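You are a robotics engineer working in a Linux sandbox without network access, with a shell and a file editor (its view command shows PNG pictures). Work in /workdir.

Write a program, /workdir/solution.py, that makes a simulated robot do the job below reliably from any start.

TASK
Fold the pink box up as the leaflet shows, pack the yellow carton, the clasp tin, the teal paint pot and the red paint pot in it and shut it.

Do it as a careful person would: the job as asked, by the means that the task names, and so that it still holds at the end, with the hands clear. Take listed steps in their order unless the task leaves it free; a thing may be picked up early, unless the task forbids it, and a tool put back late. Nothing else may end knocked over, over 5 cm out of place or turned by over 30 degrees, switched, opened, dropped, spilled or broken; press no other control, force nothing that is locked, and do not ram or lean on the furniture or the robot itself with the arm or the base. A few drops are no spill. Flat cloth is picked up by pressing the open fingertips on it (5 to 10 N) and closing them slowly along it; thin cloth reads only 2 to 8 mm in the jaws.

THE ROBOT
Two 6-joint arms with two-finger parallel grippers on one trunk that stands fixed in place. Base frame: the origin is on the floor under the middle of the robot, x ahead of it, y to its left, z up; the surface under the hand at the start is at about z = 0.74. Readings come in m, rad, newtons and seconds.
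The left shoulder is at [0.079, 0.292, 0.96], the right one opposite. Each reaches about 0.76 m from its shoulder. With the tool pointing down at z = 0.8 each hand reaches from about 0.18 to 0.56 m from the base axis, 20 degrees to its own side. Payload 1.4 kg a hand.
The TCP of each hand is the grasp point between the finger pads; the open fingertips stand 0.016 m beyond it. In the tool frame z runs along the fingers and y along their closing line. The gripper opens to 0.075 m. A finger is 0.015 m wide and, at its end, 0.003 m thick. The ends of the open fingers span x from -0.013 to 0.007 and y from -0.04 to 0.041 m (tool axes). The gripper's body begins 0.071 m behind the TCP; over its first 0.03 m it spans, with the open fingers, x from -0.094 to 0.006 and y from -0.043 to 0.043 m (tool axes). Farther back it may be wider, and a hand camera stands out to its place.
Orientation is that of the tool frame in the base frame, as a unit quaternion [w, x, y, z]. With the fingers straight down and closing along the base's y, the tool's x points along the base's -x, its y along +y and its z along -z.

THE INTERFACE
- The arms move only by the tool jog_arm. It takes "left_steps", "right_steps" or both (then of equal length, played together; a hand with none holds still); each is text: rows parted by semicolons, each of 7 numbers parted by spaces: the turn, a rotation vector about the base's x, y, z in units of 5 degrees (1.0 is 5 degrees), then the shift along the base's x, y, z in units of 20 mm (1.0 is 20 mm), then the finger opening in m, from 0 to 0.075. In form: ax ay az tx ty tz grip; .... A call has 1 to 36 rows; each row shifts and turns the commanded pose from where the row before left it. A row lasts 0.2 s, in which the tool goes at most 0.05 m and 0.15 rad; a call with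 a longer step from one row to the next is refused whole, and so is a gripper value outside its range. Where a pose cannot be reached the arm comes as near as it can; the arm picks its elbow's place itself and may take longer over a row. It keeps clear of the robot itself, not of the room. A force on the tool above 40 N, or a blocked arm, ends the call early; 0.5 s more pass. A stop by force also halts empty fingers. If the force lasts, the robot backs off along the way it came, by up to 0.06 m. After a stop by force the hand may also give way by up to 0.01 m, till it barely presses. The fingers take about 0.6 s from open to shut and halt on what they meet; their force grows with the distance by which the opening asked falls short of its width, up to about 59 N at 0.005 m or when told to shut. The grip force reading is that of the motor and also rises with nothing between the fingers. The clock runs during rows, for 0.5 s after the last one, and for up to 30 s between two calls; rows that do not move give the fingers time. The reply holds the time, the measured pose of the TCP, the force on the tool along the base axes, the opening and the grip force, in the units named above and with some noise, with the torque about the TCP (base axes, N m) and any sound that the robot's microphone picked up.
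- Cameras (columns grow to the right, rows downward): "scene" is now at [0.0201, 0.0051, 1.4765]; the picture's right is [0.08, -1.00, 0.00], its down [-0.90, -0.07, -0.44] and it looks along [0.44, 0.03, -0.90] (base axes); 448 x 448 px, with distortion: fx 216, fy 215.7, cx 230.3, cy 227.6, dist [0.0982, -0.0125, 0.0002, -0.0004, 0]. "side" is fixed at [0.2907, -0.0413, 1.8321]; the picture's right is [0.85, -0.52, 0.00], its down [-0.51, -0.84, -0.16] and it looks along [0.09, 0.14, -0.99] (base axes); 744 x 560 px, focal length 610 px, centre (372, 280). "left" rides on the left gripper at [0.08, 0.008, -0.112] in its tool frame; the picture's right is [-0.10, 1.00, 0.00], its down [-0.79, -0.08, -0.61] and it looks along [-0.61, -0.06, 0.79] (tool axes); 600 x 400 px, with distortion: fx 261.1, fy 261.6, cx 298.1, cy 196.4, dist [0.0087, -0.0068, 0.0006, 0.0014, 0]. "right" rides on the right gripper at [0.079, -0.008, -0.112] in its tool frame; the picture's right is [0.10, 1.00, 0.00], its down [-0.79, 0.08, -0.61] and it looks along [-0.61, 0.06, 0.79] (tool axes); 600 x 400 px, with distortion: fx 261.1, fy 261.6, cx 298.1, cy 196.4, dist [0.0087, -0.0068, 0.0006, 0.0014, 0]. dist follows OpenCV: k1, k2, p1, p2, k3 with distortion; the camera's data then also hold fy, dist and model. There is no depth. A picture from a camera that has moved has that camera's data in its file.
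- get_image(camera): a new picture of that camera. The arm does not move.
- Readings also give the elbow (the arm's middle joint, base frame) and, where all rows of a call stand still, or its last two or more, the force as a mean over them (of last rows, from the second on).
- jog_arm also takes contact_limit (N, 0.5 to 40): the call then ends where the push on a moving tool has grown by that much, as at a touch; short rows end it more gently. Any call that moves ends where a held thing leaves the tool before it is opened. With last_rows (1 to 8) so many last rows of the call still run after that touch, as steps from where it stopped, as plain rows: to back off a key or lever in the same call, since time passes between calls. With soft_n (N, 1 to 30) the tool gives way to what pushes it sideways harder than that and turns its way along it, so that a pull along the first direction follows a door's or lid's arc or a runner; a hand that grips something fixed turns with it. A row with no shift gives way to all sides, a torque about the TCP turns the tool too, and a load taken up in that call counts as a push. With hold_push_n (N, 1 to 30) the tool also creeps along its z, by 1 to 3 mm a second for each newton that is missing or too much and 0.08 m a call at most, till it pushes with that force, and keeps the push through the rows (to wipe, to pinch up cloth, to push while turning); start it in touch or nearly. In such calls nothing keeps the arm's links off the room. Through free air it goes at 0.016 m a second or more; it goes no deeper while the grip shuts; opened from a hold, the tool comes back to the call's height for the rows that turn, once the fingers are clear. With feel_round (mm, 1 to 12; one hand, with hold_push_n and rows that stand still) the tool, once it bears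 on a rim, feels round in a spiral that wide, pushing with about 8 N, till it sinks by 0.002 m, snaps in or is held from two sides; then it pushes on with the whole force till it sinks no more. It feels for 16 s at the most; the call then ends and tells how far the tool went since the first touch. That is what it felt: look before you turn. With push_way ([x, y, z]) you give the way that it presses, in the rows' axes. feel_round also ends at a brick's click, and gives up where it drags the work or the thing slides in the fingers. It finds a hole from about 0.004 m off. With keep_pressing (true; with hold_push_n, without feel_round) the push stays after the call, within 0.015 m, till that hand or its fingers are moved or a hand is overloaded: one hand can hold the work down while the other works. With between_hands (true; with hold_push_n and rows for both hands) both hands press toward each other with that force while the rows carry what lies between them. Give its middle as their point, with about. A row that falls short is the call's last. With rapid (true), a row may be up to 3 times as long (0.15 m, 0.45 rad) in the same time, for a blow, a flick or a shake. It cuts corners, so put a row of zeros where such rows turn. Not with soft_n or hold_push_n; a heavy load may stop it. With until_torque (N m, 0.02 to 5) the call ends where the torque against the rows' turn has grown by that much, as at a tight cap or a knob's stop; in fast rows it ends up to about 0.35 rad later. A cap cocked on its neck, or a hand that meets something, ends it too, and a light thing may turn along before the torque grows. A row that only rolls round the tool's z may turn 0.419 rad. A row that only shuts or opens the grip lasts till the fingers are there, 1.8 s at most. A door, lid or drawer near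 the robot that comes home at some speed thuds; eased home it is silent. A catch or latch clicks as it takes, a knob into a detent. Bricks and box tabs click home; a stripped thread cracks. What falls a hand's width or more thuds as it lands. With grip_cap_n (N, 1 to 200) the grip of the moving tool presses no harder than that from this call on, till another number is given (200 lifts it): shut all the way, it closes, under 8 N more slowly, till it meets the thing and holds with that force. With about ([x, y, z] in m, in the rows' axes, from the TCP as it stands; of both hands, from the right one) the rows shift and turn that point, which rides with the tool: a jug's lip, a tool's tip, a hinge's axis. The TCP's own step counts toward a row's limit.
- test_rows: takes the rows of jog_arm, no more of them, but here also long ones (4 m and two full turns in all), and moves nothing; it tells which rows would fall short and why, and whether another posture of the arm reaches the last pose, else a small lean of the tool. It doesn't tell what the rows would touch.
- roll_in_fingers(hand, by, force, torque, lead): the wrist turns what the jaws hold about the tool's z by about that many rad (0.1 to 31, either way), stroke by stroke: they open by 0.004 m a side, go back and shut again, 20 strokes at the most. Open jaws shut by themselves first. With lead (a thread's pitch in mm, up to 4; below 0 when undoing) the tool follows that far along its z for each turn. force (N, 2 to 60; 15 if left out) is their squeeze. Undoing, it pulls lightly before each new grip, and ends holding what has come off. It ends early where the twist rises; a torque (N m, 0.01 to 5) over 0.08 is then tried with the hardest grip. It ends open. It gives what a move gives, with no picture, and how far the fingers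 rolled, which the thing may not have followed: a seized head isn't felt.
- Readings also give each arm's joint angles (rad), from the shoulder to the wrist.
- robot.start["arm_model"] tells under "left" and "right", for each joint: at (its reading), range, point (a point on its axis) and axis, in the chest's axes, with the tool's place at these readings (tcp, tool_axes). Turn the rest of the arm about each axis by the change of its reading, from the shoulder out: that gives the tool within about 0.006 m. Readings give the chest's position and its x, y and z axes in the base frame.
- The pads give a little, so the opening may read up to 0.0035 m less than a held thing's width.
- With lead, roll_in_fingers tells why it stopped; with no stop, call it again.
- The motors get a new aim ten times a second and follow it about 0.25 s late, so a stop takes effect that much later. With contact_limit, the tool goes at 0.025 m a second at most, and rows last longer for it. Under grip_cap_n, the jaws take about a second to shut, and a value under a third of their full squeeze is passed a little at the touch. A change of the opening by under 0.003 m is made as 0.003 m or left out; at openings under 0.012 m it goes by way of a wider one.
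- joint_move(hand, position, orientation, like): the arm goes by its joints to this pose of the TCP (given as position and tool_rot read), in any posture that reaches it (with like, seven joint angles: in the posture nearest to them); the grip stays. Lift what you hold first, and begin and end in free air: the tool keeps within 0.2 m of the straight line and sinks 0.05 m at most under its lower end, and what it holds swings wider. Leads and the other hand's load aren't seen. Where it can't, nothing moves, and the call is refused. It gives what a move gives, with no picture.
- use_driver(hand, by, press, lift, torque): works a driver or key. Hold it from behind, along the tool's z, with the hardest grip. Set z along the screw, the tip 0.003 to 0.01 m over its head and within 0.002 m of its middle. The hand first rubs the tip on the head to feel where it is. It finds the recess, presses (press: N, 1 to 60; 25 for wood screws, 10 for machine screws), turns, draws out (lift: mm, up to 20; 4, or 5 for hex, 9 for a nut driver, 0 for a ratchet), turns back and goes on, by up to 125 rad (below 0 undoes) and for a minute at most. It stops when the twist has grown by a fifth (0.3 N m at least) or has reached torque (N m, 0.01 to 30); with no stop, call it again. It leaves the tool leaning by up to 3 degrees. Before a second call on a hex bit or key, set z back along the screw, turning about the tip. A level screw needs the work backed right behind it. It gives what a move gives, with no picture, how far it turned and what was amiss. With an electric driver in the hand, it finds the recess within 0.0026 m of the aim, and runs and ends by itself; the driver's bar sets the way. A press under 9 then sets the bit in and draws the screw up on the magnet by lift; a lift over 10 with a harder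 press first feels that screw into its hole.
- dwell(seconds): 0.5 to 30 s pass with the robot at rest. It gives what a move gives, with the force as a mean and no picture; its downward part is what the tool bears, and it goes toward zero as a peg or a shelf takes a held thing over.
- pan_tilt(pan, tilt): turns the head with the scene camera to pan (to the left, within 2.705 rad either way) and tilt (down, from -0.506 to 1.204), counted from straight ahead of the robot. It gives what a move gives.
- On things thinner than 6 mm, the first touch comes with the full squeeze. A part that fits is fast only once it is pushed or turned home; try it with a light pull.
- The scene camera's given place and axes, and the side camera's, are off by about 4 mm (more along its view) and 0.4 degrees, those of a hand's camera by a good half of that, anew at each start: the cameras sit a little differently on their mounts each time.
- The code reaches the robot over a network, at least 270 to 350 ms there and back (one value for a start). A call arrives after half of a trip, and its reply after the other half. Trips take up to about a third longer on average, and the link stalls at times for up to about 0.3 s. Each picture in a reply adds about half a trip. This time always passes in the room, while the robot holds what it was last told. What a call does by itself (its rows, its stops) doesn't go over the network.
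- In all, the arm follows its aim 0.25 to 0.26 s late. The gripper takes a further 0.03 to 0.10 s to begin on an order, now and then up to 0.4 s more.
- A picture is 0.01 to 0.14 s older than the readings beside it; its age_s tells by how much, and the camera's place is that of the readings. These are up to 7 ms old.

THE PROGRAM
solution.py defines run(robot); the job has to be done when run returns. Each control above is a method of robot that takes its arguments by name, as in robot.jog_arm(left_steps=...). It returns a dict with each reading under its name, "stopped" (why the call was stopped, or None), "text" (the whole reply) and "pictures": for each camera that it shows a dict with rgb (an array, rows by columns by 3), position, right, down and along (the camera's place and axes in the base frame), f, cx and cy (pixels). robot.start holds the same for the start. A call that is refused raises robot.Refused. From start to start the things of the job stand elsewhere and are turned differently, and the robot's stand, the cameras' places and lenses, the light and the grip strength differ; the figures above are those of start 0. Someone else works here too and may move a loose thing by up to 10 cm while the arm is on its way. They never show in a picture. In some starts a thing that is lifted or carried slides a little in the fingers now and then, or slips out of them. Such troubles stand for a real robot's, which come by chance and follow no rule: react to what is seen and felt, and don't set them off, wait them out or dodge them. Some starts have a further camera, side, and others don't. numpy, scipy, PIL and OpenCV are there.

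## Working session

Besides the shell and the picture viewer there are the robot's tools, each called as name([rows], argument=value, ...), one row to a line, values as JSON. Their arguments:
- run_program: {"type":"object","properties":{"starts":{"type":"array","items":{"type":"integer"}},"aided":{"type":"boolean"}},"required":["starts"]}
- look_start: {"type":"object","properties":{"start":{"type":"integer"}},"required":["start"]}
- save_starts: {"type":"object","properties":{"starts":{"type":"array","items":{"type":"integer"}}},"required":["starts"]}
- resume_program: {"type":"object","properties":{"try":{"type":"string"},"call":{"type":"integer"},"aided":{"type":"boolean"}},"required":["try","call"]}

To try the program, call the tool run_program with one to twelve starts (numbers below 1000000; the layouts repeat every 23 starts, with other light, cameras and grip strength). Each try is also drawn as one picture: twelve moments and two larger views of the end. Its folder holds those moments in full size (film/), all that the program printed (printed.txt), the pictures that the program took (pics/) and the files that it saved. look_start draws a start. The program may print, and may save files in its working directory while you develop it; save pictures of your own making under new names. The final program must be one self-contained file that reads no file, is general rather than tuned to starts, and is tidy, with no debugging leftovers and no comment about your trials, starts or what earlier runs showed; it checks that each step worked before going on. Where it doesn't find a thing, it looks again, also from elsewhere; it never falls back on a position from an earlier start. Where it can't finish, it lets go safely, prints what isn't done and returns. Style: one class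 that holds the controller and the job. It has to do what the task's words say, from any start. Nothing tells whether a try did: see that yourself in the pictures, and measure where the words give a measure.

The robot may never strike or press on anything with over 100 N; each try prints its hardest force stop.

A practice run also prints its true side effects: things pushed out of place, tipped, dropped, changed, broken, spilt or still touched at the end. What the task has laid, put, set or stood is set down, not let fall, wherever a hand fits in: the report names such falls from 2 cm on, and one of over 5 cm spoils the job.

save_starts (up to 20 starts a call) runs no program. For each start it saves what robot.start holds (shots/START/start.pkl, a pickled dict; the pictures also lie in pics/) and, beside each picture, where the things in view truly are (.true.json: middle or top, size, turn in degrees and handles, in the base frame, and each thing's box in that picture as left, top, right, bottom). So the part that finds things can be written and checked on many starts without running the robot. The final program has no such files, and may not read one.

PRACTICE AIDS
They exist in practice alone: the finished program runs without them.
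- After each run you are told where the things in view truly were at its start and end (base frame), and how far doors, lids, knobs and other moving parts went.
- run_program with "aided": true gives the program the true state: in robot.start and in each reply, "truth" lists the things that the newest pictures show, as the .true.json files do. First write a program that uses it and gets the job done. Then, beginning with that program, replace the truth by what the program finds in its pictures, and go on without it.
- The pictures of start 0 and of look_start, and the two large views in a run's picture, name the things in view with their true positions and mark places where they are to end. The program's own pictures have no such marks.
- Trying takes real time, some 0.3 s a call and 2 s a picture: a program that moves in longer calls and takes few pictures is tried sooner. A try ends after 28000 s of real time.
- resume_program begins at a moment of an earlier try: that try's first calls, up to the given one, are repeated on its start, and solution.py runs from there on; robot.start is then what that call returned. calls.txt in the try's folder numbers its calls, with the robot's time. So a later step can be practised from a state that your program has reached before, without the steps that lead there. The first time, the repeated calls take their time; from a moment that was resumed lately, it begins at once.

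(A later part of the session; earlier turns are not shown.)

```bash
cd /workdir; cat src/40_things.py src/50_job.py
```

```text
    # ------------------------------------------------------------------ the table

    @staticmethod
    def read_map(cells, points):
        index = np.round((points[..., :2] - MAP_LOW) / CELL).astype(int).clip(0, np.array(cells.shape) - 1)
        return cells[index[..., 0], index[..., 1]]

    @staticmethod
    def distance(mask):
        """For each cell of the map, how far it is from a mask."""
        return CELL * ndimage.distance_transform_edt(~mask)

    @staticmethod
    def cells():
        return np.stack(np.meshgrid(*map(np.arange, MAP_LOW, MAP_HIGH, (CELL, CELL)), indexing="ij"), -1)

    def covered(self, outlines):
        """The cells of the map that lie under these outlines."""
        return self.paint(self.cells().shape[:2], [(outline[:, :2] - MAP_LOW) / CELL for outline in outlines]) > 0

    def bare_table(self, picture):
        """The cells that are table with nothing on it but the blank and the things found so far."""
        _, colours = self.plan_view(picture, MAP_LOW, MAP_HIGH, CELL)
        logs = cv2.GaussianBlur(np.log(colours + 8), (0, 0), 0.8)
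        bare = ((np.hypot(*np.gradient(logs, axis=(0, 1))).max(-1) < 0.025)
                & (logs.mean(-1) > np.median(logs[50:120].mean(-1)) - 0.55))
        bare |= self.distance(self.footprint()) < 18
        for name, place in self.things.items():
            bare |= self.gap(name, place, self.cells()) < 34
        labels = ndimage.label(ndimage.binary_opening(bare, iterations=2))[0]
        return (labels > 0) & (np.bincount(labels.ravel())[labels] > 2500)

    def bridged(self, mask, gap):
        """A mask with its narrow gaps filled."""
        return self.distance(self.distance(mask) > gap / 2) > gap / 2

    def local(self, points):
        """u and v of points in the box's frame."""
        return np.moveaxis((points[..., :2] - self.place[:2]) @ about(EZ, self.place[2])[:2, :2], -1, 0)

    def inside(self, place):
        return (np.abs(self.local(place)) < (86, 70)).all()

    def ground(self, points):
        """The height of what a thing stands on at these points: the table, or the floor or lid, which it weighs down."""
        u, v = self.local(points)
        return CARD * ((np.abs(u) < 86) & (-70 < v) & (v < 250))

    def footprint(self):
        return self.covered(self.panels(self.place, self.folds))

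    # ------------------------------------------------------------------ the things to pack

    def likeness(self, picture, name, places, margin):
        """How clearly the picture shows a thing, by its edges and its colour, at each place (x, y, turn).

        Colours are compared at `margin` to either side of its top rim and of the near part of its foot.
        """
        thing, normals = THINGS[name], polar(np.arange(0, 360, 15)).T
        rim = normals * thing.width / 2
        if thing.length != thing.width:
            half = np.array([thing.length, thing.width]) / 2
            corners, runs, normals = self.sides(half * [(1, 1), (-1, 1), (-1, -1), (1, -1)])
            rim = np.concatenate([corners + part * runs for part in np.linspace(0.1, 0.9, 6)])
            normals = np.tile(normals, (6, 1))
        cos, sin = polar(places[:, 2:])[..., None]
        rim, normals = (cos * part + sin * part[:, ::-1] * (-1, 1) for part in (rim, normals))
        rim = rim + places[:, None, :2]
        near = ((picture["eye"][:2] - rim) * normals).sum(-1) > 0
        ground = np.broadcast_to(self.ground(places)[:, None], near.shape)

        def colours(out, z):
            points = np.dstack([rim + out * normals, ground + z])
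            return np.log(self.sample(picture, self.project(picture, points)) + 8)

        def edge(inside, outside):
            step = np.linalg.norm(inside - outside, axis=-1)
            return step / (step + 0.15) * (np.minimum(inside, outside).max(-1) > 2.2)

        top = colours(-margin, thing.height)
        edges = edge(top, colours(margin, thing.height)).mean(1) + 0.5 * (
            near * edge(colours(-margin, 0), colours(margin, 0))).sum(1) / near.sum(1).clip(1)
        contrast = top - colours(margin + 6, np.where(near, 0, thing.height))
        tint = (contrast @ np.transpose(thing.tints)).min(-1).clip(-1, 1).mean(1)
        white = np.log(np.percentile(picture["smooth"][::8, ::8].min(-1), 90) + 8)
        hue = (1.6 + 2 * (np.median(top.min(-1), 1) - white)).clip(0.2, 1) if thing.white else 1
        return edges / 1.5 * hue * tint.clip(thing.shape if "q" in picture else 0)

    def match(self, picture, name, middle, reach, finest, odds=None):
        """The place within reach of `middle` where a thing shows best, and how well.

        The search goes from coarse steps to `finest` and leaves out the places of the other things.
        """
        def grid(half, step, swing, yaw_step):
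            return np.array(list(itertools.product(*(step * np.arange(-(h // step), h // step + 1) for h in half),
                                                   np.arange(-swing, swing + 1, yaw_step) if oblong else [0])))

        oblong, step = THINGS[name].length != THINGS[name].width, 4.0
        places = flat(middle) + grid(np.broadcast_to(reach, 2), 1.5 * step, 80, 20)
        if odds is not None:
            places = places[self.read_map(odds, places) > 0.4]
        for other, place in self.things.items():
            if other != name:
                places = places[self.gap(other, place, places) > 10]
        while len(places):
            score = np.concatenate([self.likeness(picture, name, part, max(step, finest))
                                    for part in np.array_split(places, len(places) // 20000 + 1)])
            if odds is not None:
                score *= self.read_map(odds, places)
            best = np.argsort(-score)
            if step < 0.6:
                return places[best[0]], score[best[0]]
            step /= 2
            places = (places[best[:int(10 * step), None]] + grid((2 * step,) * 2, step, 4 * step, 2 * step)).reshape(-1, 3)
        return flat(middle), 0.0

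    def odds(self, name):
        """How likely a thing is to be in each cell: on the table or in the box, and not where it was sought in vain."""
        cells, radius = self.cells(), THINGS[name].width / 2
        odds = (ndimage.uniform_filter(self.table.astype(float), 50, mode="nearest") / 0.6).clip(0, 1)
        odds *= np.maximum(self.distance(self.footprint()), self.distance(self.ground(cells) == 0)) > radius - 4
        if self.last:
            odds *= (0.6 + self.distance(~self.table) / 30).clip(0, 1)
        for miss in self.misses[name]:
            odds[np.linalg.norm(cells - miss[:2], axis=-1) < 25] *= 0.7
        return odds

    def sighting(self, picture, name):
        """Where a picture from the head shows a thing, and how surely. Near its last place a faint showing will do."""
        odds = self.odds(name)
        found = [self.match(picture, name, (470, 0), (290, 520), 4.0, odds)]
        for reach, trust in ((12, 0.42), (40, 0.2), (110, 0.1)) if name in self.last else ():
            place, score = self.match(picture, name, self.last[name], reach, 4.0, odds)
            found.append((place, score + trust * self.read_map(odds, place) ** 2))
        return max(found, key=lambda found: found[1])

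    def find_things(self, picture):
        """Finds the things that are not packed yet in a picture from the head; tells whether all showed."""
        self.things = dict(self.packed)
        while len(self.things) < len(THINGS):
            found = {name: self.sighting(picture, name) for name in THINGS if name not in self.things}
            name = max(found, key=lambda name: found[name][1])
            self.note("head", name, *found[name])
            if found[name][1] < 0.27:
                return False
            self.things[name] = found[name][0]
        return True

    def gripping(self, name, place, pitch, lift=0.0):
        """The aim that takes a thing at a place (x, y, heading of the hand's camera from it), or is `lift` higher."""
        thing, camera = THINGS[name], flat(polar(place[2]))
        axes = about(np.cross(EZ, camera), pitch) @ np.column_stack([camera, np.cross(camera, EZ), -EZ])
        height = self.ground(flat(place)) + max(15.5, thing.height - 11) + lift
        return Aim(flat(place, height) - axes @ PADS, axes, thing.width + 22.0, np.zeros(3))

    @staticmethod
    def gap(name, place, points):
        """How far points are from the outline of a thing, seen from above."""
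        thing = THINGS[name]
        local = np.abs((points[..., :2] - place[:2]) @ about(EZ, place[2])[:2, :2])
        if thing.length == thing.width:
            return np.linalg.norm(local, axis=-1) - thing.width / 2
        beyond = local - (thing.length / 2, thing.width / 2)
        return np.linalg.norm(beyond.clip(0), axis=-1) + beyond.max(-1).clip(None, 0)

    def raised_card(self):
        """Points on the edges of the box that stand above the table."""
        points = self.carried(self.frames(self.place, self.folds), *self.rims[:2])
        return points[points[:, 2] > 6]

    @staticmethod
    def over_card(points, card):
        """How far points stay over or beside raised card."""
        apart = points[:, None] - card
        return np.maximum(np.hypot(apart[..., 0], apart[..., 1]), apart[..., 2]).min(initial=99) - 4

    def clearance(self, hand, aim, card=np.zeros((0, 3)), but=None):
        """How far the gripper stays from the robot (truly and as read), from raised card and from all things but one."""
        corners = GRIPPER + (0, aim.grip / 2, FINGER_END)
        corners = np.vstack([corners, corners * (1, -1, 1)])
        tcp, axes, _ = self.forward(hand, self.joints(hand, aim))
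        points = aim.tcp + corners @ aim.axes.T
        x, y, z = np.vstack([points, tcp + corners @ axes.T]).T
        gaps = [x - TRUNK_FRONT + 3 * (z - TRUNK_TOP).clip(0), np.hypot(x - 60, np.abs(y) - 300) - SHOULDER_RADIUS]
        gaps += [np.maximum(self.gap(name, place, points), points[:, 2] - THINGS[name].height)
                 for name, place in self.things.items() if name != but]
        return min(np.concatenate(gaps).min(), self.over_card(points, card))

    def best_grasp(self, name, place, pitches):
        """The heading and pitch in which a thing at this place is taken most easily, and how easily (1: well).

        The card must not hide it from the hand's camera, and a grasp that was hindered before counts less.
        """
        thing, hand, card = THINGS[name], THINGS[name].hand, self.raised_card()
        home = np.degrees(np.arctan2(300 * SIDE[hand] - place[1], 60 - place[0]))
        top, grasps = flat(place, self.ground(place) + thing.height), []
        for heading in place[2] + np.arange(0, 360, 15 if thing.length == thing.width else 180):
            for pitch in pitches:
                low, high = (self.gripping(name, flat(place, heading), pitch, lift) for lift in (0, 55))
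                sight = np.linspace(top, high.tcp + high.axes @ self.mount[hand][0], 30)
                room = min(self.clearance(hand, low, card, name), self.over_card(sight, card))
                ease = min(1, self.slack(hand, low) / 0.15, self.slack(hand, high) / 0.15, room / 15)
                ease -= 0.5 * sum(np.linalg.norm(at[:2] - place[:2]) < 15 and abs(wrap(heading - at[2])) < 20
                                  and abs(pitch - tried) < 10 for at, tried in self.hindered)
                grasps.append((ease - abs(pitch - 22) / 200 - abs(wrap(heading - home)) / 900, wrap(heading), pitch, ease))
        return max(grasps)[1:]

    def seek_things(self):
        """Looks for the things from the head, and again with the head turned if one does not show."""
        if not any(self.find_things(self.overview(pan)) for pan in (0, -0.4, 0.4)):
            raise Stuck("not all of the things can be seen")

    def spy(self, name, hover):
        """Looks for a thing from an aim near its place; gives how far off that it is, or None if it does not show."""
        hand, expected = THINGS[name].hand, self.things[name]
        self.travel({hand: hover}, over=60 if np.linalg.norm(hover.tcp - self.aim[hand].tcp) < 40 else 125)
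        self.settle(hand, within=1.5)
        picture = self.shoot(hand)
        place, score = max(self.match(picture, name, expected, 18, 1.3),
                           self.match(picture, name, expected, 80, 1.3, self.table * self.odds(name)),
                           key=lambda found: found[1])
        moved = np.linalg.norm(place[:2] - expected[:2])
        self.note("seen", name, place, score, moved)
        if score < (0.35 if moved < 12 else 0.53):
            self.misses[name].append(expected)
            return None
        self.things[name] = self.last[name] = place
        return moved

    def grip(self, name, place, pitch):
        """Comes down on a thing and shuts the fingers on it; lets go again if they do not hold it."""
        hand, aim = THINGS[name].hand, self.gripping(name, place, pitch)
        if not self.go(hand, aim._replace(tcp=aim.tcp + 36 * EZ), aim, speed=80):
            self.hindered.append((place, pitch))
        elif self.go(hand, aim._replace(grip=0), grip_cap_n=18) and self.holds(name):
            self.things[name] = place
            return True
        elif self.opening(hand) < 10:
            self.misses[name].append(place)
        self.release(hand, aim.grip)
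        return False

    def take(self, name, pitches):
        """Closes in on a thing till two looks agree, and grips it. Gives the pitch, or None if that failed."""
        thing, hand = THINGS[name], THINGS[name].hand
        self.park(OTHER[hand])
        for look in range(5):
            heading, pitch, ease = self.best_grasp(name, self.things[name], pitches)
            grasp = flat(self.things[name], heading)
            try:
                moved = self.spy(name, self.viewpoint(hand, grasp, 240) if ease < 0
                                 else self.gripping(name, grasp, pitch, 45 if look else 60))
            except Stuck:
                self.hindered.append((grasp, pitch))
                raise
            if moved is None:
                break
            place = self.things[name]
            place[2] = heading + (wrap(place[2] - heading, 180) if thing.length != thing.width else 0)
            if look and moved < 3:
                if ease < 0:
                    self.draw_clear(name)
                elif self.grip(name, place, pitch):
                    return pitch
                break
        self.seek_things()
        return None

    def room(self, name, taken):
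        """For each cell, how far a thing could reach out there on bare table, off the taken cells and the other things."""
        gaps = [self.gap(other, place, self.cells()) - 30 for other, place in self.things.items() if other != name]
        return np.min([self.distance(taken) - 22, self.distance(~self.table) - 12, *gaps], 0)

    def draw_clear(self, name):
        """Draws a thing that cannot be gripped where it stands by its top, into the open and into better reach."""
        thing, hand, place = THINGS[name], THINGS[name].hand, self.things[name]
        top = flat(place, self.ground(place) + thing.height)
        goals = top + [flat(50 * polar(angle)) for angle in range(0, 360, 15)]
        short = (thing.length / 2 - self.read_map(self.room(name, self.footprint()), goals)).clip(0)
        goal = goals[np.argmin(np.linalg.norm(goals[:, :2] - (400, 250 * SIDE[hand]), axis=1) + 3 * short)]
        across_arm = unit(np.cross(EZ, top - (60, 300 * SIDE[hand], 0)))
        axes = self.stance(hand, across_arm, pitch=min(33, self.pitch_for(top)))
        self.press({hand: (top, axes)}, 7)
        self.go(hand, self.tip_at(goal, axes, force=3.5 * unit(goal - top) - 7 * EZ), speed=40)
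        self.let_go(hand)
        self.last[name] = flat(goal, place[2])

    def holds(self, name):
        return abs(self.opening(THINGS[name].hand) + 1 - THINGS[name].width) < 4

    def bring(self, name, pitch, goal, beside=np.zeros(3)):
        """Carries the gripped thing low over what is in the way and down to its goal; tells whether it got there.

        A thing that has slid in the fingers comes to stand a little early.
        """
        hand, card = THINGS[name].hand, self.raised_card()
        tcp, axes = self.true_pose(hand)
        start = flat(tcp + axes @ PADS, np.degrees(np.arctan2(axes[1, 0], axes[0, 0])))
        base = np.array([60, 300 * SIDE[hand]])
        homes = [np.degrees(np.arctan2(*(base - place[:2])[::-1])) for place in (start, goal)]
        swing = wrap(homes[1] - homes[0]) + wrap(goal[2] - homes[1]) - wrap(start[2] - homes[0])
        parts = np.linspace(0, 1, 3 + int(np.linalg.norm(goal[:2] - start[:2]) / 25 + abs(swing) / 20))
        places = start + parts[:, None] * (*(goal + beside - start)[:2], swing)
        heights = [card[self.gap(name, place, card) < 35, 2].max(initial=32) + 11 for place in places]
        aims = [self.gripping(name, place, pitch, height - self.ground(place))._replace(grip=0)
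                for place, height in zip(places, heights)]
        if not (self.go(hand, *aims, speed=140, laden=True) and self.holds(name)):
            return False
        self.settle(hand, within=1.2)
        down = self.gripping(name, goal, pitch)._replace(grip=0)
        aims = [down._replace(tcp=down.tcp + shift) for shift in (beside + 14 * EZ, 6 * EZ)]
        if not (self.go(hand, *aims, speed=60, laden=True) and self.holds(name) and self.error(hand) < 9):
            return False
        if self.true_pose(hand)[0][2] < aims[-1].tcp[2] + 2.5:
            self.settle(hand, within=1.5)
            self.go(hand, down, speed=40)
        return True

    def put(self, name, pitch, goal, beside=np.zeros(3)):
        """Sets the gripped thing down at its goal, or else where it came from; tells whether it got to its goal.

        A thing that has slipped out of the fingers is sought under the hand first.
        """
        thing = THINGS[name]
        done = self.bring(name, pitch, goal, beside)
        if not done and self.holds(name):
            self.bring(name, pitch, self.things[name])
        self.things[name] = self.last[name] = goal if done else flat(self.tip(thing.hand), goal[2])
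        self.release(thing.hand, thing.width + 9)
        if not done:
            self.seek_things()
        return done

    def stations(self):
        return [np.add(station.place, (0, self.lane, 0)) for station in STATIONS.values()]

    def swept(self):
        """The cells that the box and the hands beside it pass over during the whole job."""
        strokes = [self.place]
        while len(strokes) < 8:
            strokes.append(self.next_stroke(strokes[-1]))
        outlines = []
        for start, end in zip(strokes, strokes[1:]):
            for part in np.linspace(0, 1, 7):
                outlines += self.panels(self.on_stroke(start, end, part), {})
        places = self.stations()
        for start, end, station in zip([places[0], *places], places, STATIONS.values()):
            outlines += [panel for place in np.linspace(start, end, 13) for panel in self.panels(place, station.folds)]
            left, right, near, far = station.room
            outlines.append(flat(end) + np.array([(left, near, 0), (right, near, 0), (right, far, 0), (left, far, 0)])
                            @ about(EZ, end[2]).T)
        return self.covered(outlines)

    def choose_lane(self):
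        """Puts the work in the middle of the free stretch of the table, as far as both hands reach there."""
        free = self.table[55:105].all(0)
        labels = ndimage.label(free)[0]
        widest = np.flatnonzero(labels == np.bincount(labels[free]).argmax())
        self.lane = float(np.clip(MAP_LOW[1] + CELL * widest.mean() + 30, -35, 40))

    def spare_place(self, name, pitch, swept):
        """The nearest place off the box's way, on bare table, from which a thing is easy to take again."""
        thing, cells, room = THINGS[name], self.cells(), self.room(name, swept)
        reach = np.linalg.norm(cells - (60, 300 * SIDE[thing.hand]), axis=-1)
        cost = (np.linalg.norm(cells - self.things[name][:2], axis=-1) + 3 * (reach - 480).clip(0)
                + 3 * (290 - reach).clip(0) + 1e3 * (SIDE[thing.hand] * (cells[..., 1] - self.lane) < 0)
                + 8 * (thing.length / 2 + 10 - room).clip(0))
        cost[room < thing.width / 2] = np.inf
        for index in np.argsort(cost[::3, ::3], axis=None)[:300]:
            place = flat(cells[::3, ::3].reshape(-1, 2)[index], 0)
            heading, _, ease = self.best_grasp(name, place, (pitch,))
            if ease > 0.5 and self.best_grasp(name, place, PACKING_PITCHES)[2] > 0.7:
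                return flat(place, heading)
        raise Stuck(f"there is no room to put the {name} aside")

    def put_aside(self, name, swept):
        pitch = self.take(name, ALL_PITCHES)
        if pitch is not None:
            self.put(name, pitch, self.spare_place(name, pitch, swept))

    def clear_the_way(self):
        """Puts those things aside that the box or the hands would meet."""
        swept = self.swept()
        for _ in range(12):
            in_way = [name for name, place in self.things.items() if self.gap(name, place, self.cells()[swept]).min() < 12]
            if not in_way:
                return
            self.put_aside(min(in_way, key=lambda name: (THINGS[name].hand, -THINGS[name].length)), swept)
        raise Stuck("the table could not be cleared for the box")

    def slot(self, name):
        """The place and heading that a thing is to have in the box."""
        u, v, heading = THINGS[name].slot
        return flat(self.spot(u, v), self.place[2] + heading)

    def pack(self, name):
        """Sets a thing in its place in the box. One that has fallen into the box out of the hand's reach stays there."""
        for _ in range(8):
            self.look(0, 0)
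            if self.best_grasp(name, self.things[name], PACKING_PITCHES)[2] >= 0.4:
                pitch = self.take(name, PACKING_PITCHES)
                if pitch is not None and self.put(name, pitch, self.slot(name), self.way(THINGS[name].beside, 0)):
                    self.packed[name] = self.slot(name)
                    return
            elif self.inside(self.things[name]):
                self.packed[name] = self.things[name]
                return
            else:
                self.put_aside(name, self.footprint())
        raise Stuck(f"the {name} could not be put into the box")

    # ------------------------------------------------------------------ the job

    def survey(self):
        """Finds the blank and the things, and calibrates the hands on the blank."""
        for pan in 0, -0.3, 0.3:
            if self.find_box(self.overview(pan)) and self.calibrate():
                break
        else:
            raise Stuck("the blank cannot be seen")
        picture = self.overview()
        self.table = self.bare_table(picture)
        if not self.find_things(picture):
            self.seek_things()
        self.last = dict(self.things)
        self.table = self.bridged(self.bare_table(picture), 36)
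        self.choose_lane()

    def showing(self, picture):
        """How clearly a picture shows each packed thing at its place in the box."""
        return {name: self.match(picture, name, place, 13, 1.3)[1] for name, place in self.packed.items()}

    def pack_all(self):
        """Packs the things; those that then do not show in the box from either of two places are sought again."""
        for _ in range(3):
            self.seek_things()
            for name in THINGS:
                if name not in self.packed:
                    self.pack(name)
            missing = list(THINGS)
            for v in 30, -30:
                scores = self.showing(self.look(0, v))
                self.note("showing", scores)
                missing = [name for name in missing if scores[name] < THINGS[name].faint]
                if not missing:
                    return
            for name in missing:
                self.misses[name].append(self.packed.pop(name))
        raise Stuck("the things would not stay in the box")

    def is_shut(self):
        """Looks whether the lid lies level and hides the things."""
        picture = self.look(0, 0, "back wall", "lid", guesses=(SHUT, AJAR))
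        self.note("showing", self.showing(picture))
        return self.folds["back wall"] + self.folds["lid"] > 170 and np.mean(list(self.showing(picture).values())) < 0.45

    def close(self):
        """Shuts the lid; it stays down by itself only with its flap inside the front wall."""
        if self.folds["back wall"] > 30 and self.is_shut():
            return
        self.folds.update(AJAR)
        self.swing_lid("right")
        self.tuck_flap("left")
        if not self.is_shut():
            raise Stuck("the lid did not stay shut")

    def steps(self):
        return {"finding the blank and the things": self.survey, "clearing the way": self.clear_the_way,
                "laying the blank straight": self.lay_blank, "raising the side walls": self.fold_sides,
                "turning the ears in": self.fold_ears, "making the front wall": self.fold_front,
                "folding the wings": self.fold_wings, "folding the flap": self.fold_flap,
                "packing the things": self.pack_all, "shutting the lid": self.close}

    def withdraw(self):
        """Lets go of everything and takes the hands out of the way."""
        for hand in SIDE:
            with suppress(Stuck, self.robot.Refused):
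                self.sync(hand)
                self.release(hand, min(75.0, self.opening(hand) + 20))
        for hand in SIDE:
            with suppress(Stuck, self.robot.Refused):
                self.park(hand)

    def attempt(self, step):
        """Does a step, and begins it afresh if it gets stuck; tells whether it was done."""
        for _ in range(3):
            try:
                step()
                return True
            except (Stuck, self.robot.Refused, ValueError) as trouble:
                print("Trouble:", trouble)
                self.withdraw()
        return False

    def work(self):
        left = list(itertools.dropwhile(lambda step: self.attempt(step[1]), self.steps().items()))
        self.withdraw()
        print("Not done: " + ", ".join(name for name, _ in left) if left else "The box is folded, packed and shut.")

    def note(self, *words):
        pass
```

```bash
cd /workdir; . ./show.sh; cat show.sh; show 093_start139 495 535 | cut -c1-260
```

```text
show () 
{ 
    awk -v a=$2 -v b=$3 '{ if (match($0,/^#[0-9]+/)) n=substr($0,2,RLENGTH-1)+0; if (n>=a && n<=b) print }' runs/$1/log.txt | sed 's/<fold_front//; s/<attempt//; s/  */ /g' | cut -c1-190
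}
#496 t846 grip<take<pack r tip [-133.9 334.1 6.8] err [1.1 0.7 0.8] F [1 0 1] w72 | 402 104 1 y180 t0
#497 t849 grip<take<pack r tip [-133.9 334.5 5.9] err [ 1.1 1.1 -0.2] F [ 1 -1 1] w49 | 402 104 1 y180 t0
#498 t853 bring<put<pack r tip [-48.8 21.4 64.6] err [-0.8 1.3 0.8] F [7 8 0] w49 | 402 104 1 y180 t0
#499 t854 settle<bring<put r tip [-48.6 20.2 63.5] err [-0.7 0.3 -0.3] F [ 1 -1 0] w49 | 402 104 1 y180 t0
#500 t856 bring<put<pack r tip [-43.5 21.9 14.8] err [-1.4 1.8 0.2] F [-6 -7 2] w49 | 402 104 1 y180 t0
#501 t857 settle<bring<put r tip [-42.7 21.3 14.6] err [-0.7 1.3 -0. ] F [ 1 3 -1] w49 | 402 104 1 y180 t0
#502 t858 bring<put<pack r tip [-42.2 21.1 13.1] err [-0.2 1.1 4.5] F [4 6 6] w49 | 402 104 1 y180 t0
#503 t859 release<put<pack r tip [-42.2 21.1 13.1] err [-0.2 1.1 4.5] F [2 3 7] w49 | 402 104 1 y180 t0
#504 t860 release<put<pack r tip [-40.7 21.3 9.3] err [1.1 1.2 0.8] F [4 5 2] w59 | 402 104 1 y180 t0
#505 t862 release<put<pack r tip [-40.6 22.2 77. ] err [ 1.3 2.2 -1.5] F [ 3 3 -2] w59 | 402 104 1 y180 t0
#506 t864 travel<glance<look r tip [100.6 -8.3 174.6] err [ 0.6 -1.5 -2.6] F [-2 -6 0] w0 | 402 104 1 y180 t0
 LOOK #510 share 0.87 [ 404.3 111.5 -180.8] err [ 2.3 7.5 -360.8] 
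#511 t870 travel<park<take r tip [140.7 395.4 263.7] err [-2.3 1.8 -1.3] F [-2 -1 2] w0 | 402 104 1 y180 t0
#512 t873 travel<spy<take l tip [ -1.1 -197. 70.6] err [-1.4 0.1 -1. ] F [0 0 2] w56 | 402 104 1 y180 t0
#513 t874 settle<spy<take l tip [ 1.4 -197.4 69.6] err [ 1.1 -0.4 -2. ] F [-3 0 -1] w56 | 402 104 1 y180 t0
#514 t875 settle<spy<take l tip [ 0.5 -197.4 71.6] err [ 0.2 -0.3 0. ] F [ 0 0 -2] w56 | 402 104 1 y180 t0
 note seen teal paint pot [401. 305. 0.] 0.76 6.1 T [ 406. 299. -135.]
#516 t877 travel<spy<take l tip [ 5.5 -194. 55.1] err [ 0.3 -0.5 -1.5] F [3 1 1] w56 | 402 104 1 y180 t0
#517 t878 settle<spy<take l tip [ 4.6 -193.4 56.5] err [-0.6 0. -0.1] F [3 0 1] w56 | 402 104 1 y180 t0
 note seen teal paint pot [400. 306. 0.] 0.77 1.41 T [ 406. 299. -135.]
#519 t880 grip<take<pack l tip [ 6.8 -193.5 11.7] err [0.5 0.9 0.1] F [ 1 -1 2] w56 | 402 104 1 y180 t0
#520 t882 grip<take<pack l tip [ 6.7 -193.2 11. ] err [ 0.4 1.2 -0.6] F [-1 -1 0] w33 | 402 104 1 y180 t0
#521 t886 bring<put<pack l tip [-31.5 -29.6 70.7] err [ 0.5 -1.6 0.7] F [ 5 -2 1] w32 | 397 55 1 y172 t0
#522 t887 settle<bring<put l tip [-31.6 -28.9 71.2] err [ 0.3 -0.8 1.2] F [ 3 -2 3] w32 | 397 55 1 y172 t0
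#523 t888 settle<bring<put l tip [-31.5 -28.7 70.9] err [ 0.4 -0.6 0.9] F [-3 -1 6] w32 | 397 55 1 y172 t0
#524 t890 bring<put<pack l tip [-32.2 -27.4 24.9] err [-0.2 0.7 4.9] F [ 4 -3 13] w32 | 395 40 1 y170 t0
#525 t891 release<put<pack l tip [-32.3 -27.1 25. ] err [-0.3 1. 4.9] F [ 4 -3 13] w32 | 395 40 1 y170 t0
#526 t893 release<put<pack l tip [-33.1 -27.8 27. ] err [-1.1 0.2 6.9] F [1 1 0] w44 | 395 40 1 y170 t0
#527 t894 release<put<pack l tip [-31.3 -24.9 86.6] err [ 0.6 3. -3.5] F [-1 0 -4] w44 | 395 40 1 y170 t0
#528 t898 travel<park<look l tip [ 151.7 -166.6 264.2] err [ 0.4 -0.3 -0.8] F [-1 1 1] w44 | 395 40 1 y170 t0
#529 t903 travel<glance<look r tip [ 97.2 -7.2 178.3] err [-2.8 -0.1 1.1] F [ 3 7 -2] w0 | 395 40 1 y170 t0
 LOOK #530 share 0.22 [ 407.6 115.8 -186.7] err [ 12.6 75.8 -356.7] 
#531 t908 travel<park<overview r tip [139.9 393.8 265.2] err [-3.2 0.2 0.3] F [-2 0 2] w0 | 395 40 1 y170 t0
#532 t910 travel<swing_aside<overview l tip [ 198.9 -310.2 264.4] err [ 2.2 -0.3 -0.6] F [ 0 1 -2] w44 r tip [182.9 538.8 264. ] err [-1.1 0.5 -0.9] F [-1 0 2] w0 | 395 40 1 y170 t0
#535 t914 travel<park<overview l tip [ 150.2 -165.3 264.3] err [-1. 0.9 -0.8] F [-2 0 1] w44 r tip [141.7 393.9 265.2] err [-1.4 0.2 0.3] F [-1 -1 2] w0 | 395 40 1 y170 t0
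```

```bash
cd /workdir; . ./show.sh; show 093_start92 286 312 | cut -c1-200; grep -n "TROUBLE\|Trouble\|MARK\|LOOK" runs/093_start92/log.txt | sed -n '14,70p' | cut -c1-200
```

```text
#286 t489 latch r tip [ 46. -75.9 9.1] err [ 0. -2.4 -2.9] F [ 1 4 -1] w75 | 418 5 1 y-45 t0
#287 t490 latch r tip [ 46. -75.3 62.7] err [-0. -1.7 -3.3] F [ 0 0 -3] w75 | 418 5 1 y-45 t0
#288 t492 let_go<latch l tip [-68.5 -61.7 149.8] err [-0.5 -0.7 -3.2] F [-4 0 -1] w0 r tip [ 45.9 -74.1 123. ] err [-0.1 -0.6 -3. ] F [ 0 0 -3] w75 | 418 5 1 y-45 t0
== MARK fold_front call 289 t493 LS=89 RS=89 LFE=90 RFE=90 LBE=84 RBE=85 FW=89 WT=82 IW=97 | 418 5 1 y-45 t0
#290 t498 travel<park<grasp_side r tip [ 90.2 -314.9 263. ] err [ 0.7 -0.7 -2. ] F [1 2 2] w75 | 418 5 1 y-45 t0
#291 t499 travel<grasp_side<fold_wings l tip [-84.6 21.2 14.5] err [1.9 1.2 0.5] F [0 1 2] w44 | 418 5 1 y-45 t0
#292 t500 settle<grasp_side<fold_wings l tip [-86.5 20.3 12.9] err [-0. 0.3 -1.1] F [0 0 1] w44 | 418 5 1 y-45 t0
#293 t504 grasp_side<fold_wings l tip [-85.6 20. 13.1] err [ 0.9 -0. -0.9] F [4 2 3] w2 | 416 6 2 y-45 t0
#294 t505 tip_tray<fold_wings l tip [-85.5 20.1 13.1] err [ 0.9 0.1 -0.9] F [0 0 1] w2 | 416 6 1 y-45 t0
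#295 t509 tip_tray<fold_wings l tip [-77.9 51.3 48.2] err [7.9 3.7 0.7] F [ 4 7 13] w2 BW=23 | 435 16 32 y-44 t23
#296 t511 tip_tray<fold_wings l tip [-83.9 0.1 32. ] err [ 2.2 -17.7 17.8] F [-3 4 25] w2 LS=90 BW=6 | 391 -2 1 y-43 t0
#297 t514 carry<fold_wings l tip [-90.6 6.3 25.5] err [ 0.1 -23.1 11.4] F [ 0 -2 15] w2 | 341 -19 11 y-85 t6
#298 t515 settle<carry<fold_wings l tip [-91.3 6.8 24.7] err [ -0.6 -22.7 10.6] F [ 0 -2 23] w2 | 340 -19 11 y-86 t6
#299 t516 settle<carry<fold_wings l tip [-92.7 6.8 23.4] err [ -2. -22.8 9.3] F [-1 -2 28] w2 | 339 -18 11 y-86 t6
#300 t517 settle<carry<fold_wings l tip [-94.4 7.9 21.7] err [ -3.7 -21.7 7.6] F [ 4 -2 31] w2 | 339 -18 11 y-86 t6
#301 t518 release<fold_wings l tip [-73.1 0.5 20.9] err [ 12.1 -18. 6.7] F [ 3 -1 30] w2 | 338 -18 11 y-87 t6
#302 t520 release<fold_wings l tip [-96.4 27.3 2.3] err [ -9.2 6.7 -11.8] F [-2 -4 4] w44 LS=89 LBE=72 BW=3 LID=-2 | 341 -3 1 y-92 t0
#303 t521 release<fold_wings l tip [-97.3 33.1 67.9] err [-10.1 12.2 -16.1] F [ 2 3 -3] w44 | 341 -3 1 y-92 t0
#304 t524 travel<park<look l tip [-276.5 -91. 263.1] err [-2.4 3.5 -1.9] F [2 1 1] w44 | 341 -3 1 y-92 t0
#305 t527 travel<glance<look r tip [ -4. 24.6 140.3] err [ 3. -1.2 -1.8] F [ 5 -7 0] w0 | 341 -3 1 y-92 t0
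 LOOK #306 share 0.87 [343.3 1.5 -91.9] err [2.3 4.5 0.1] BW 2/3
#307 t532 travel<park<fold_lid_part r tip [286.5 -79.1 264.2] err [ 2.1 -0.5 -0.7] F [0 1 2] w0 | 341 -3 1 y-92 t0
#308 t536 travel<fold_lid_part<repeat l tip [-121.3 183.8 30.2] err [ 0.7 0.8 -0.3] F [0 0 2] w70 r tip [ -9.9 179.9 28. ] err [ 2. -2.3 1.7] F [0 0 4] w0 | 341 -3 1 y-92 t0
#309 t537 settle<fold_lid_part<repeat r tip [-11.2 182.8 25.2] err [ 0.8 0.6 -1.2] F [ 0 -1 1] w0 | 341 -3 1 y-92 t0
#310 t538 settle<fold_lid_part<repeat r tip [-12.4 181.5 24.9] err [-0.3 -0.7 -1.5] F [-4 4 -1] w0 | 341 -3 1 y-92 t0
#311 t539 settle<fold_lid_part<repeat r tip [-12.1 183.2 25.8] err [-0.1 1. -0.7] F [ 2 -4 1] w0 | 341 -3 1 y-92 t0
#312 t540 fold_lid_part<repeat<fold_wings l tip [-83.9 183.8 30.5] err [1.1 0.9 0.1] F [-1 -6 1] w70 | 337 -4 2 y-94 t1
251:== MARK fold_front call 289 t493 LS=89 RS=89 LFE=90 RFE=90 LBE=84 RBE=85 FW=89 WT=82 IW=97 | 418 5 1 y-45 t0
268:   LOOK #306 share 0.87 [343.3   1.5 -91.9] err [2.3 4.5 0.1] BW 2/3
299:   LOOK #337 share 0.87 [342.9   1.7 -94.4] err [ 3.9  4.7 -0.4] LW 6/1
300:   LOOK #337 share 0.87 [342.9   1.7 -94.4] err [ 3.9  4.7 -0.4] LW 4/1
331:   LOOK #368 share 0.87 [343.8   1.2 -96.9] err [ 4.8  5.2 -0.9] LW 9/1
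332:   LOOK #368 share 0.87 [343.8   1.2 -96.9] err [ 4.8  5.2 -0.9] LW 9/1
362:   LOOK #398 share 0.90 [341.7  -1.8 -97.9] err [3.7 5.2 0.1] LW 9/1
363:   LOOK #398 share 0.90 [341.7  -1.8 -97.9] err [3.7 5.2 0.1] LW 9/1
393:   LOOK #428 share 0.88 [341.5  -4.  -99. ] err [4.5 5.  0. ] LW 7/1
394:   LOOK #428 share 0.88 [341.4  -4.  -99. ] err [4.4 5.  0. ] LW 8/1
395:   TROUBLE #428 Stuck('a wing would not stay folded') ['attempt', 'fold_wings', 'repeat']
419:   LOOK #451 share 0.89 [355.2 -11.4 -97.5] err [2.2 3.6 0.5] BW 2/4
449:   LOOK #481 share 0.89 [ 357.7  -11.8 -100. ] err [3.7 4.2 0. ] LW 7/1
450:   LOOK #481 share 0.89 [ 357.7  -11.8 -100. ] err [3.7 4.2 0. ] LW 7/1
480:   LOOK #511 share 0.89 [ 354.8  -14.4 -102.2] err [ 3.8  3.6 -0.2] LW 4/1
481:   LOOK #511 share 0.89 [ 354.8  -14.4 -102.2] err [ 3.8  3.6 -0.2] LW 4/1
508:   LOOK #538 share 0.89 [ 356.9  -14.4 -103.3] err [ 4.9  4.6 -0.3] LW 99/100
509:   LOOK #538 share 0.89 [ 356.8  -14.5 -103.3] err [ 4.8  4.5 -0.3] LW 99/100
540:   LOOK #569 share 0.87 [ 356.9  -12.3 -101.9] err [4.9 2.7 0.1] RW -4/1
541:   LOOK #569 share 0.87 [ 356.9  -12.2 -101.9] err [4.9 2.8 0.1] RW -2/1
570:   LOOK #598 share 0.88 [357.1 -11.  -99.8] err [5.1 2.  0.2] RW -0/1
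571:   LOOK #598 share 0.88 [357.2 -11.  -99.9] err [5.2 2.  0.1] RW -3/1
602:   LOOK #629 share 0.89 [356.   -7.4 -98.5] err [ 5.   3.6 -0.5] RW 3/1
603:   LOOK #629 share 0.89 [356.2  -7.4 -98.5] err [ 5.2  3.6 -0.5] RW -0/1
632:   LOOK #658 share 0.88 [356.   -3.9 -97. ] err [ 5.   3.1 -0. ] RW 3/1
633:   LOOK #658 share 0.88 [356.2  -3.7 -97.1] err [ 5.2  3.3 -0.1] RW 0/1
634:   TROUBLE #658 Stuck('a wing would not stay folded') ['attempt', 'fold_wings', 'repeat']
658:   LOOK #681 share 0.85 [358.9  -8.  -96.4] err [2.9 4.  0.6] BW 3/4
686:   LOOK #709 share 0.89 [360.1  -6.9 -94.2] err [ 6.1  4.1 -0.2] RW 5/1
687:   LOOK #709 share 0.89 [360.2  -6.9 -94.2] err [ 6.2  4.1 -0.2] RW 3/1
716:   LOOK #738 share 0.88 [360.1  -6.1 -92.1] err [ 6.1  3.9 -0.1] RW 6/1
717:   LOOK #738 share 0.88 [360.1  -6.1 -92.2] err [ 6.1  3.9 -0.2] RW 4/1
746:   LOOK #767 share 0.87 [361.1  -4.8 -90.5] err [ 6.1  3.2 -0.5] RW 3/1
747:   LOOK #767 share 0.87 [361.2  -4.7 -90.5] err [ 6.2  3.3 -0.5] RW 2/1
776:   LOOK #796 share 0.87 [360.5  -3.2 -88.7] err [ 6.5  3.8 -0.7] RW 5/1
777:   LOOK #796 share 0.87 [360.5  -3.1 -88.8] err [ 6.5  3.9 -0.8] RW 4/1
778:   TROUBLE #796 Stuck('a wing would not stay folded') ['attempt', 'fold_wings', 'repeat']
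```

```bash
cd /workdir; for r in runs/09[0-3]_start*; do [ -f $r/log.txt ] && echo "$r $(grep 'tip_tray' $r/log.txt | sed 's/  */ /g' | sed -n 2p | cut -c1-170) ;; $(grep -A14 'tip_tray' $r/log.txt | grep LOOK | head -1 | sed 's/  */ /g' | cut -c40-120)"; done
```

```text
runs/090_start109  ;; 
runs/092_start122 #341 t654 tip_tray<fold_wings<attempt l tip [-85.7 46.2 50.3] err [ 0.7 -1.3 2.7] F [-4 0 10] w2 BW=48 | 435 60 55 y-45 t47 ;; ] err [4.9 0.4 0.2] BW 17/17
runs/092_start125 #239 t461 tip_tray<fold_wings<attempt l tip [-87.5 48.6 47.6] err [-1. 1.1 0. ] F [-3 -2 7] w2 BW=47 | 436 58 55 y-46 t47 ;; ] err [-2.6 2.8 0. ] BW 16/16
runs/092_start126 #262 t494 tip_tray<fold_wings<attempt l tip [-85.7 47. 49.6] err [ 0.7 -0.4 1.9] F [2 2 7] w2 BW=48 | 438 -15 55 y-45 t48 ;; 5] err [-2.5 2.1 0.5] BW 16/16
runs/092_start127 #280 t526 tip_tray<fold_wings<attempt l tip [-87.7 47.5 50.9] err [-1.2 0.2 3.2] F [-2 -1 9] w2 BW=48 | 443 19 56 y-46 t48 ;;  err [-7.4 3.5 0.5] BW 17/17
runs/092_start128 #279 t522 tip_tray<fold_wings<attempt l tip [-87.7 47.8 48.5] err [-1. 0.3 0.9] F [-5 -4 7] w2 LBE=87 BW=48 | 435 19 54 y-45 t48 ;;  err [ 0. 0.8 -0.2] BW 17/16
runs/092_start129 #247 t468 tip_tray<fold_wings<attempt l tip [-88.1 47.9 51.6] err [-1.6 0.5 3.9] F [-4 -2 11] w2 BW=49 | 438 -15 55 y-45 t49 ;; ] err [-2. 5.3 0.1] BW 17/18
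runs/092_start130 #238 t466 tip_tray<fold_wings<attempt l tip [-87.6 47.2 50.4] err [-1.2 -0.2 2.7] F [-4 -3 8] w2 BW=48 | 436 57 55 y-44 t48 ;; ] err [-3.6 4.7 0.2] BW 18/17
runs/092_start131 #330 t621 tip_tray<fold_wings<attempt l tip [-88.1 49.1 47.2] err [-1.5 1.5 -0.3] F [-6 -5 4] w2 BW=45 LID=2 | 431 14 56 y-44 t47 ;;  err [-2. -2.7 0.2] BW 16/16
runs/092_start132 #264 t499 tip_tray<fold_wings<attempt l tip [-86.8 45.7 47.3] err [-0.2 -1.8 -0.3] F [-1 0 8] w2 BW=47 | 441 -13 55 y-45 t47 ;; 6] err [-8.6 0.1 1.4] BW 17/17
runs/092_start133 #239 t460 tip_tray<fold_wings<attempt l tip [-87.2 48.1 51.7] err [-0.7 0.7 4. ] F [-4 -1 8] w2 BW=48 | 436 24 54 y-44 t48 ;;  err [ 1.9 5.1 -0. ] BW 17/17
runs/092_start134 #229 t454 tip_tray<fold_wings<attempt l tip [-86.8 47.7 51.1] err [-0.5 0.3 3.4] F [-4 -1 10] w2 BW=48 | 443 -13 55 y-44 t48 ;; 6] err [-3.3 1.9 0.4] BW 10/11
runs/092_start135 #264 t509 tip_tray<fold_wings<attempt l tip [-87.7 47.4 49.2] err [-1.2 -0. 1.5] F [-7 -4 8] w2 BW=48 | 439 -16 56 y-45 t48 ;; 7] err [-3.9 3.7 0.3] BW 16/16
runs/093_start122 #290 t520 tip_tray<fold_wings<attempt l tip [-87.3 47.5 49.8] err [-0.8 0.1 2.1] F [-4 -3 10] w2 RBE=86 BW=48 | 442 60 56 y-45 t48 ;; ] err [-5.3 0.8 -0.3] BW 18/17
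runs/093_start133 #255 t472 tip_tray<fold_wings<attempt l tip [-85.7 48.8 52. ] err [0.8 1.3 4.5] F [-4 -1 9] w2 BW=47 | 436 23 54 y-45 t47 ;;  err [2.9 5.3 0.4] BW 17/17
runs/093_start136 #275 t510 tip_tray<fold_wings<attempt l tip [-88.8 48.4 48.2] err [-2.3 0.9 0.6] F [-4 -3 6] w2 BW=48 | 430 -12 55 y-45 t48 ;; 8] err [ 1.5 -0.8 0.2] BW 17/17
runs/093_start137 #237 t450 tip_tray<fold_wings<attempt l tip [-87.1 46.3 50.5] err [-0.5 -1.2 2.9] F [-3 0 11] w2 BW=48 | 444 -12 55 y-44 t48 ;; ] err [-5.1 4. 0.4] BW 17/17
runs/093_start138 #275 t502 tip_tray<fold_wings<attempt l tip [-73.4 54.3 47.2] err [12.2 6.7 -0.3] F [ 4 8 11] w2 BW=47 | 449 17 58 y-43 t47 ;; ] err [2.5 2.4 0. ] BW 14/15
runs/093_start139 #307 t528 tip_tray<fold_wings<attempt l tip [-85.5 47.7 51.3] err [0.9 0.2 3.6] F [-3 -2 8] w2 BW=48 | 438 58 55 y-45 t48 ;; ] err [0.4 4.8 0.4] BW 18/17
runs/093_start140 #281 t530 tip_tray<fold_wings<attempt l tip [-86.7 47.8 50.1] err [-0.3 0.4 2.5] F [-4 -2 8] w2 BW=48 | 437 -16 55 y-45 t48 ;; ] err [ 0.2 4. -0.1] BW 17/17
runs/093_start141 #237 t469 tip_tray<fold_wings<attempt l tip [-85.6 48.6 52.9] err [0.9 1.2 5.2] F [3 6 8] w2 BW=48 | 442 63 55 y-45 t48 ;; ] err [-1.6 0.8 0.4] BW 17/16
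runs/093_start142 #340 t652 tip_tray<fold_wings<attempt l tip [-86.5 48.5 51.9] err [-0. 1.1 4.1] F [-3 -2 9] w2 BW=48 | 432 22 55 y-45 t48 ;;  err [2.3 3.5 0.5] BW 17/17
runs/093_start72 #286 t502 tip_tray<fold_wings<attempt l tip [-86.2 49. 51.8] err [0.2 1.6 4.2] F [-2 -2 9] w2 BW=48 | 431 60 55 y-45 t48 ;; ] err [ 7.5 3.7 -0.1] BW 16/16
runs/093_start80 #306 t537 tip_tray<fold_wings<attempt l tip [-85.9 48.3 49.8] err [0.5 0.9 2.2] F [-8 -4 8] w2 BW=48 | 442 -13 56 y-44 t48 ;; 6] err [-2.3 4.4 0.4] BW 17/17
runs/093_start92 #295 t509 tip_tray<fold_wings<attempt l tip [-77.9 51.3 48.2] err [7.9 3.7 0.7] F [ 4 7 13] w2 BW=23 | 435 16 32 y-44 t23 ;;  err [2.3 4.5 0.1] BW 2/3
```

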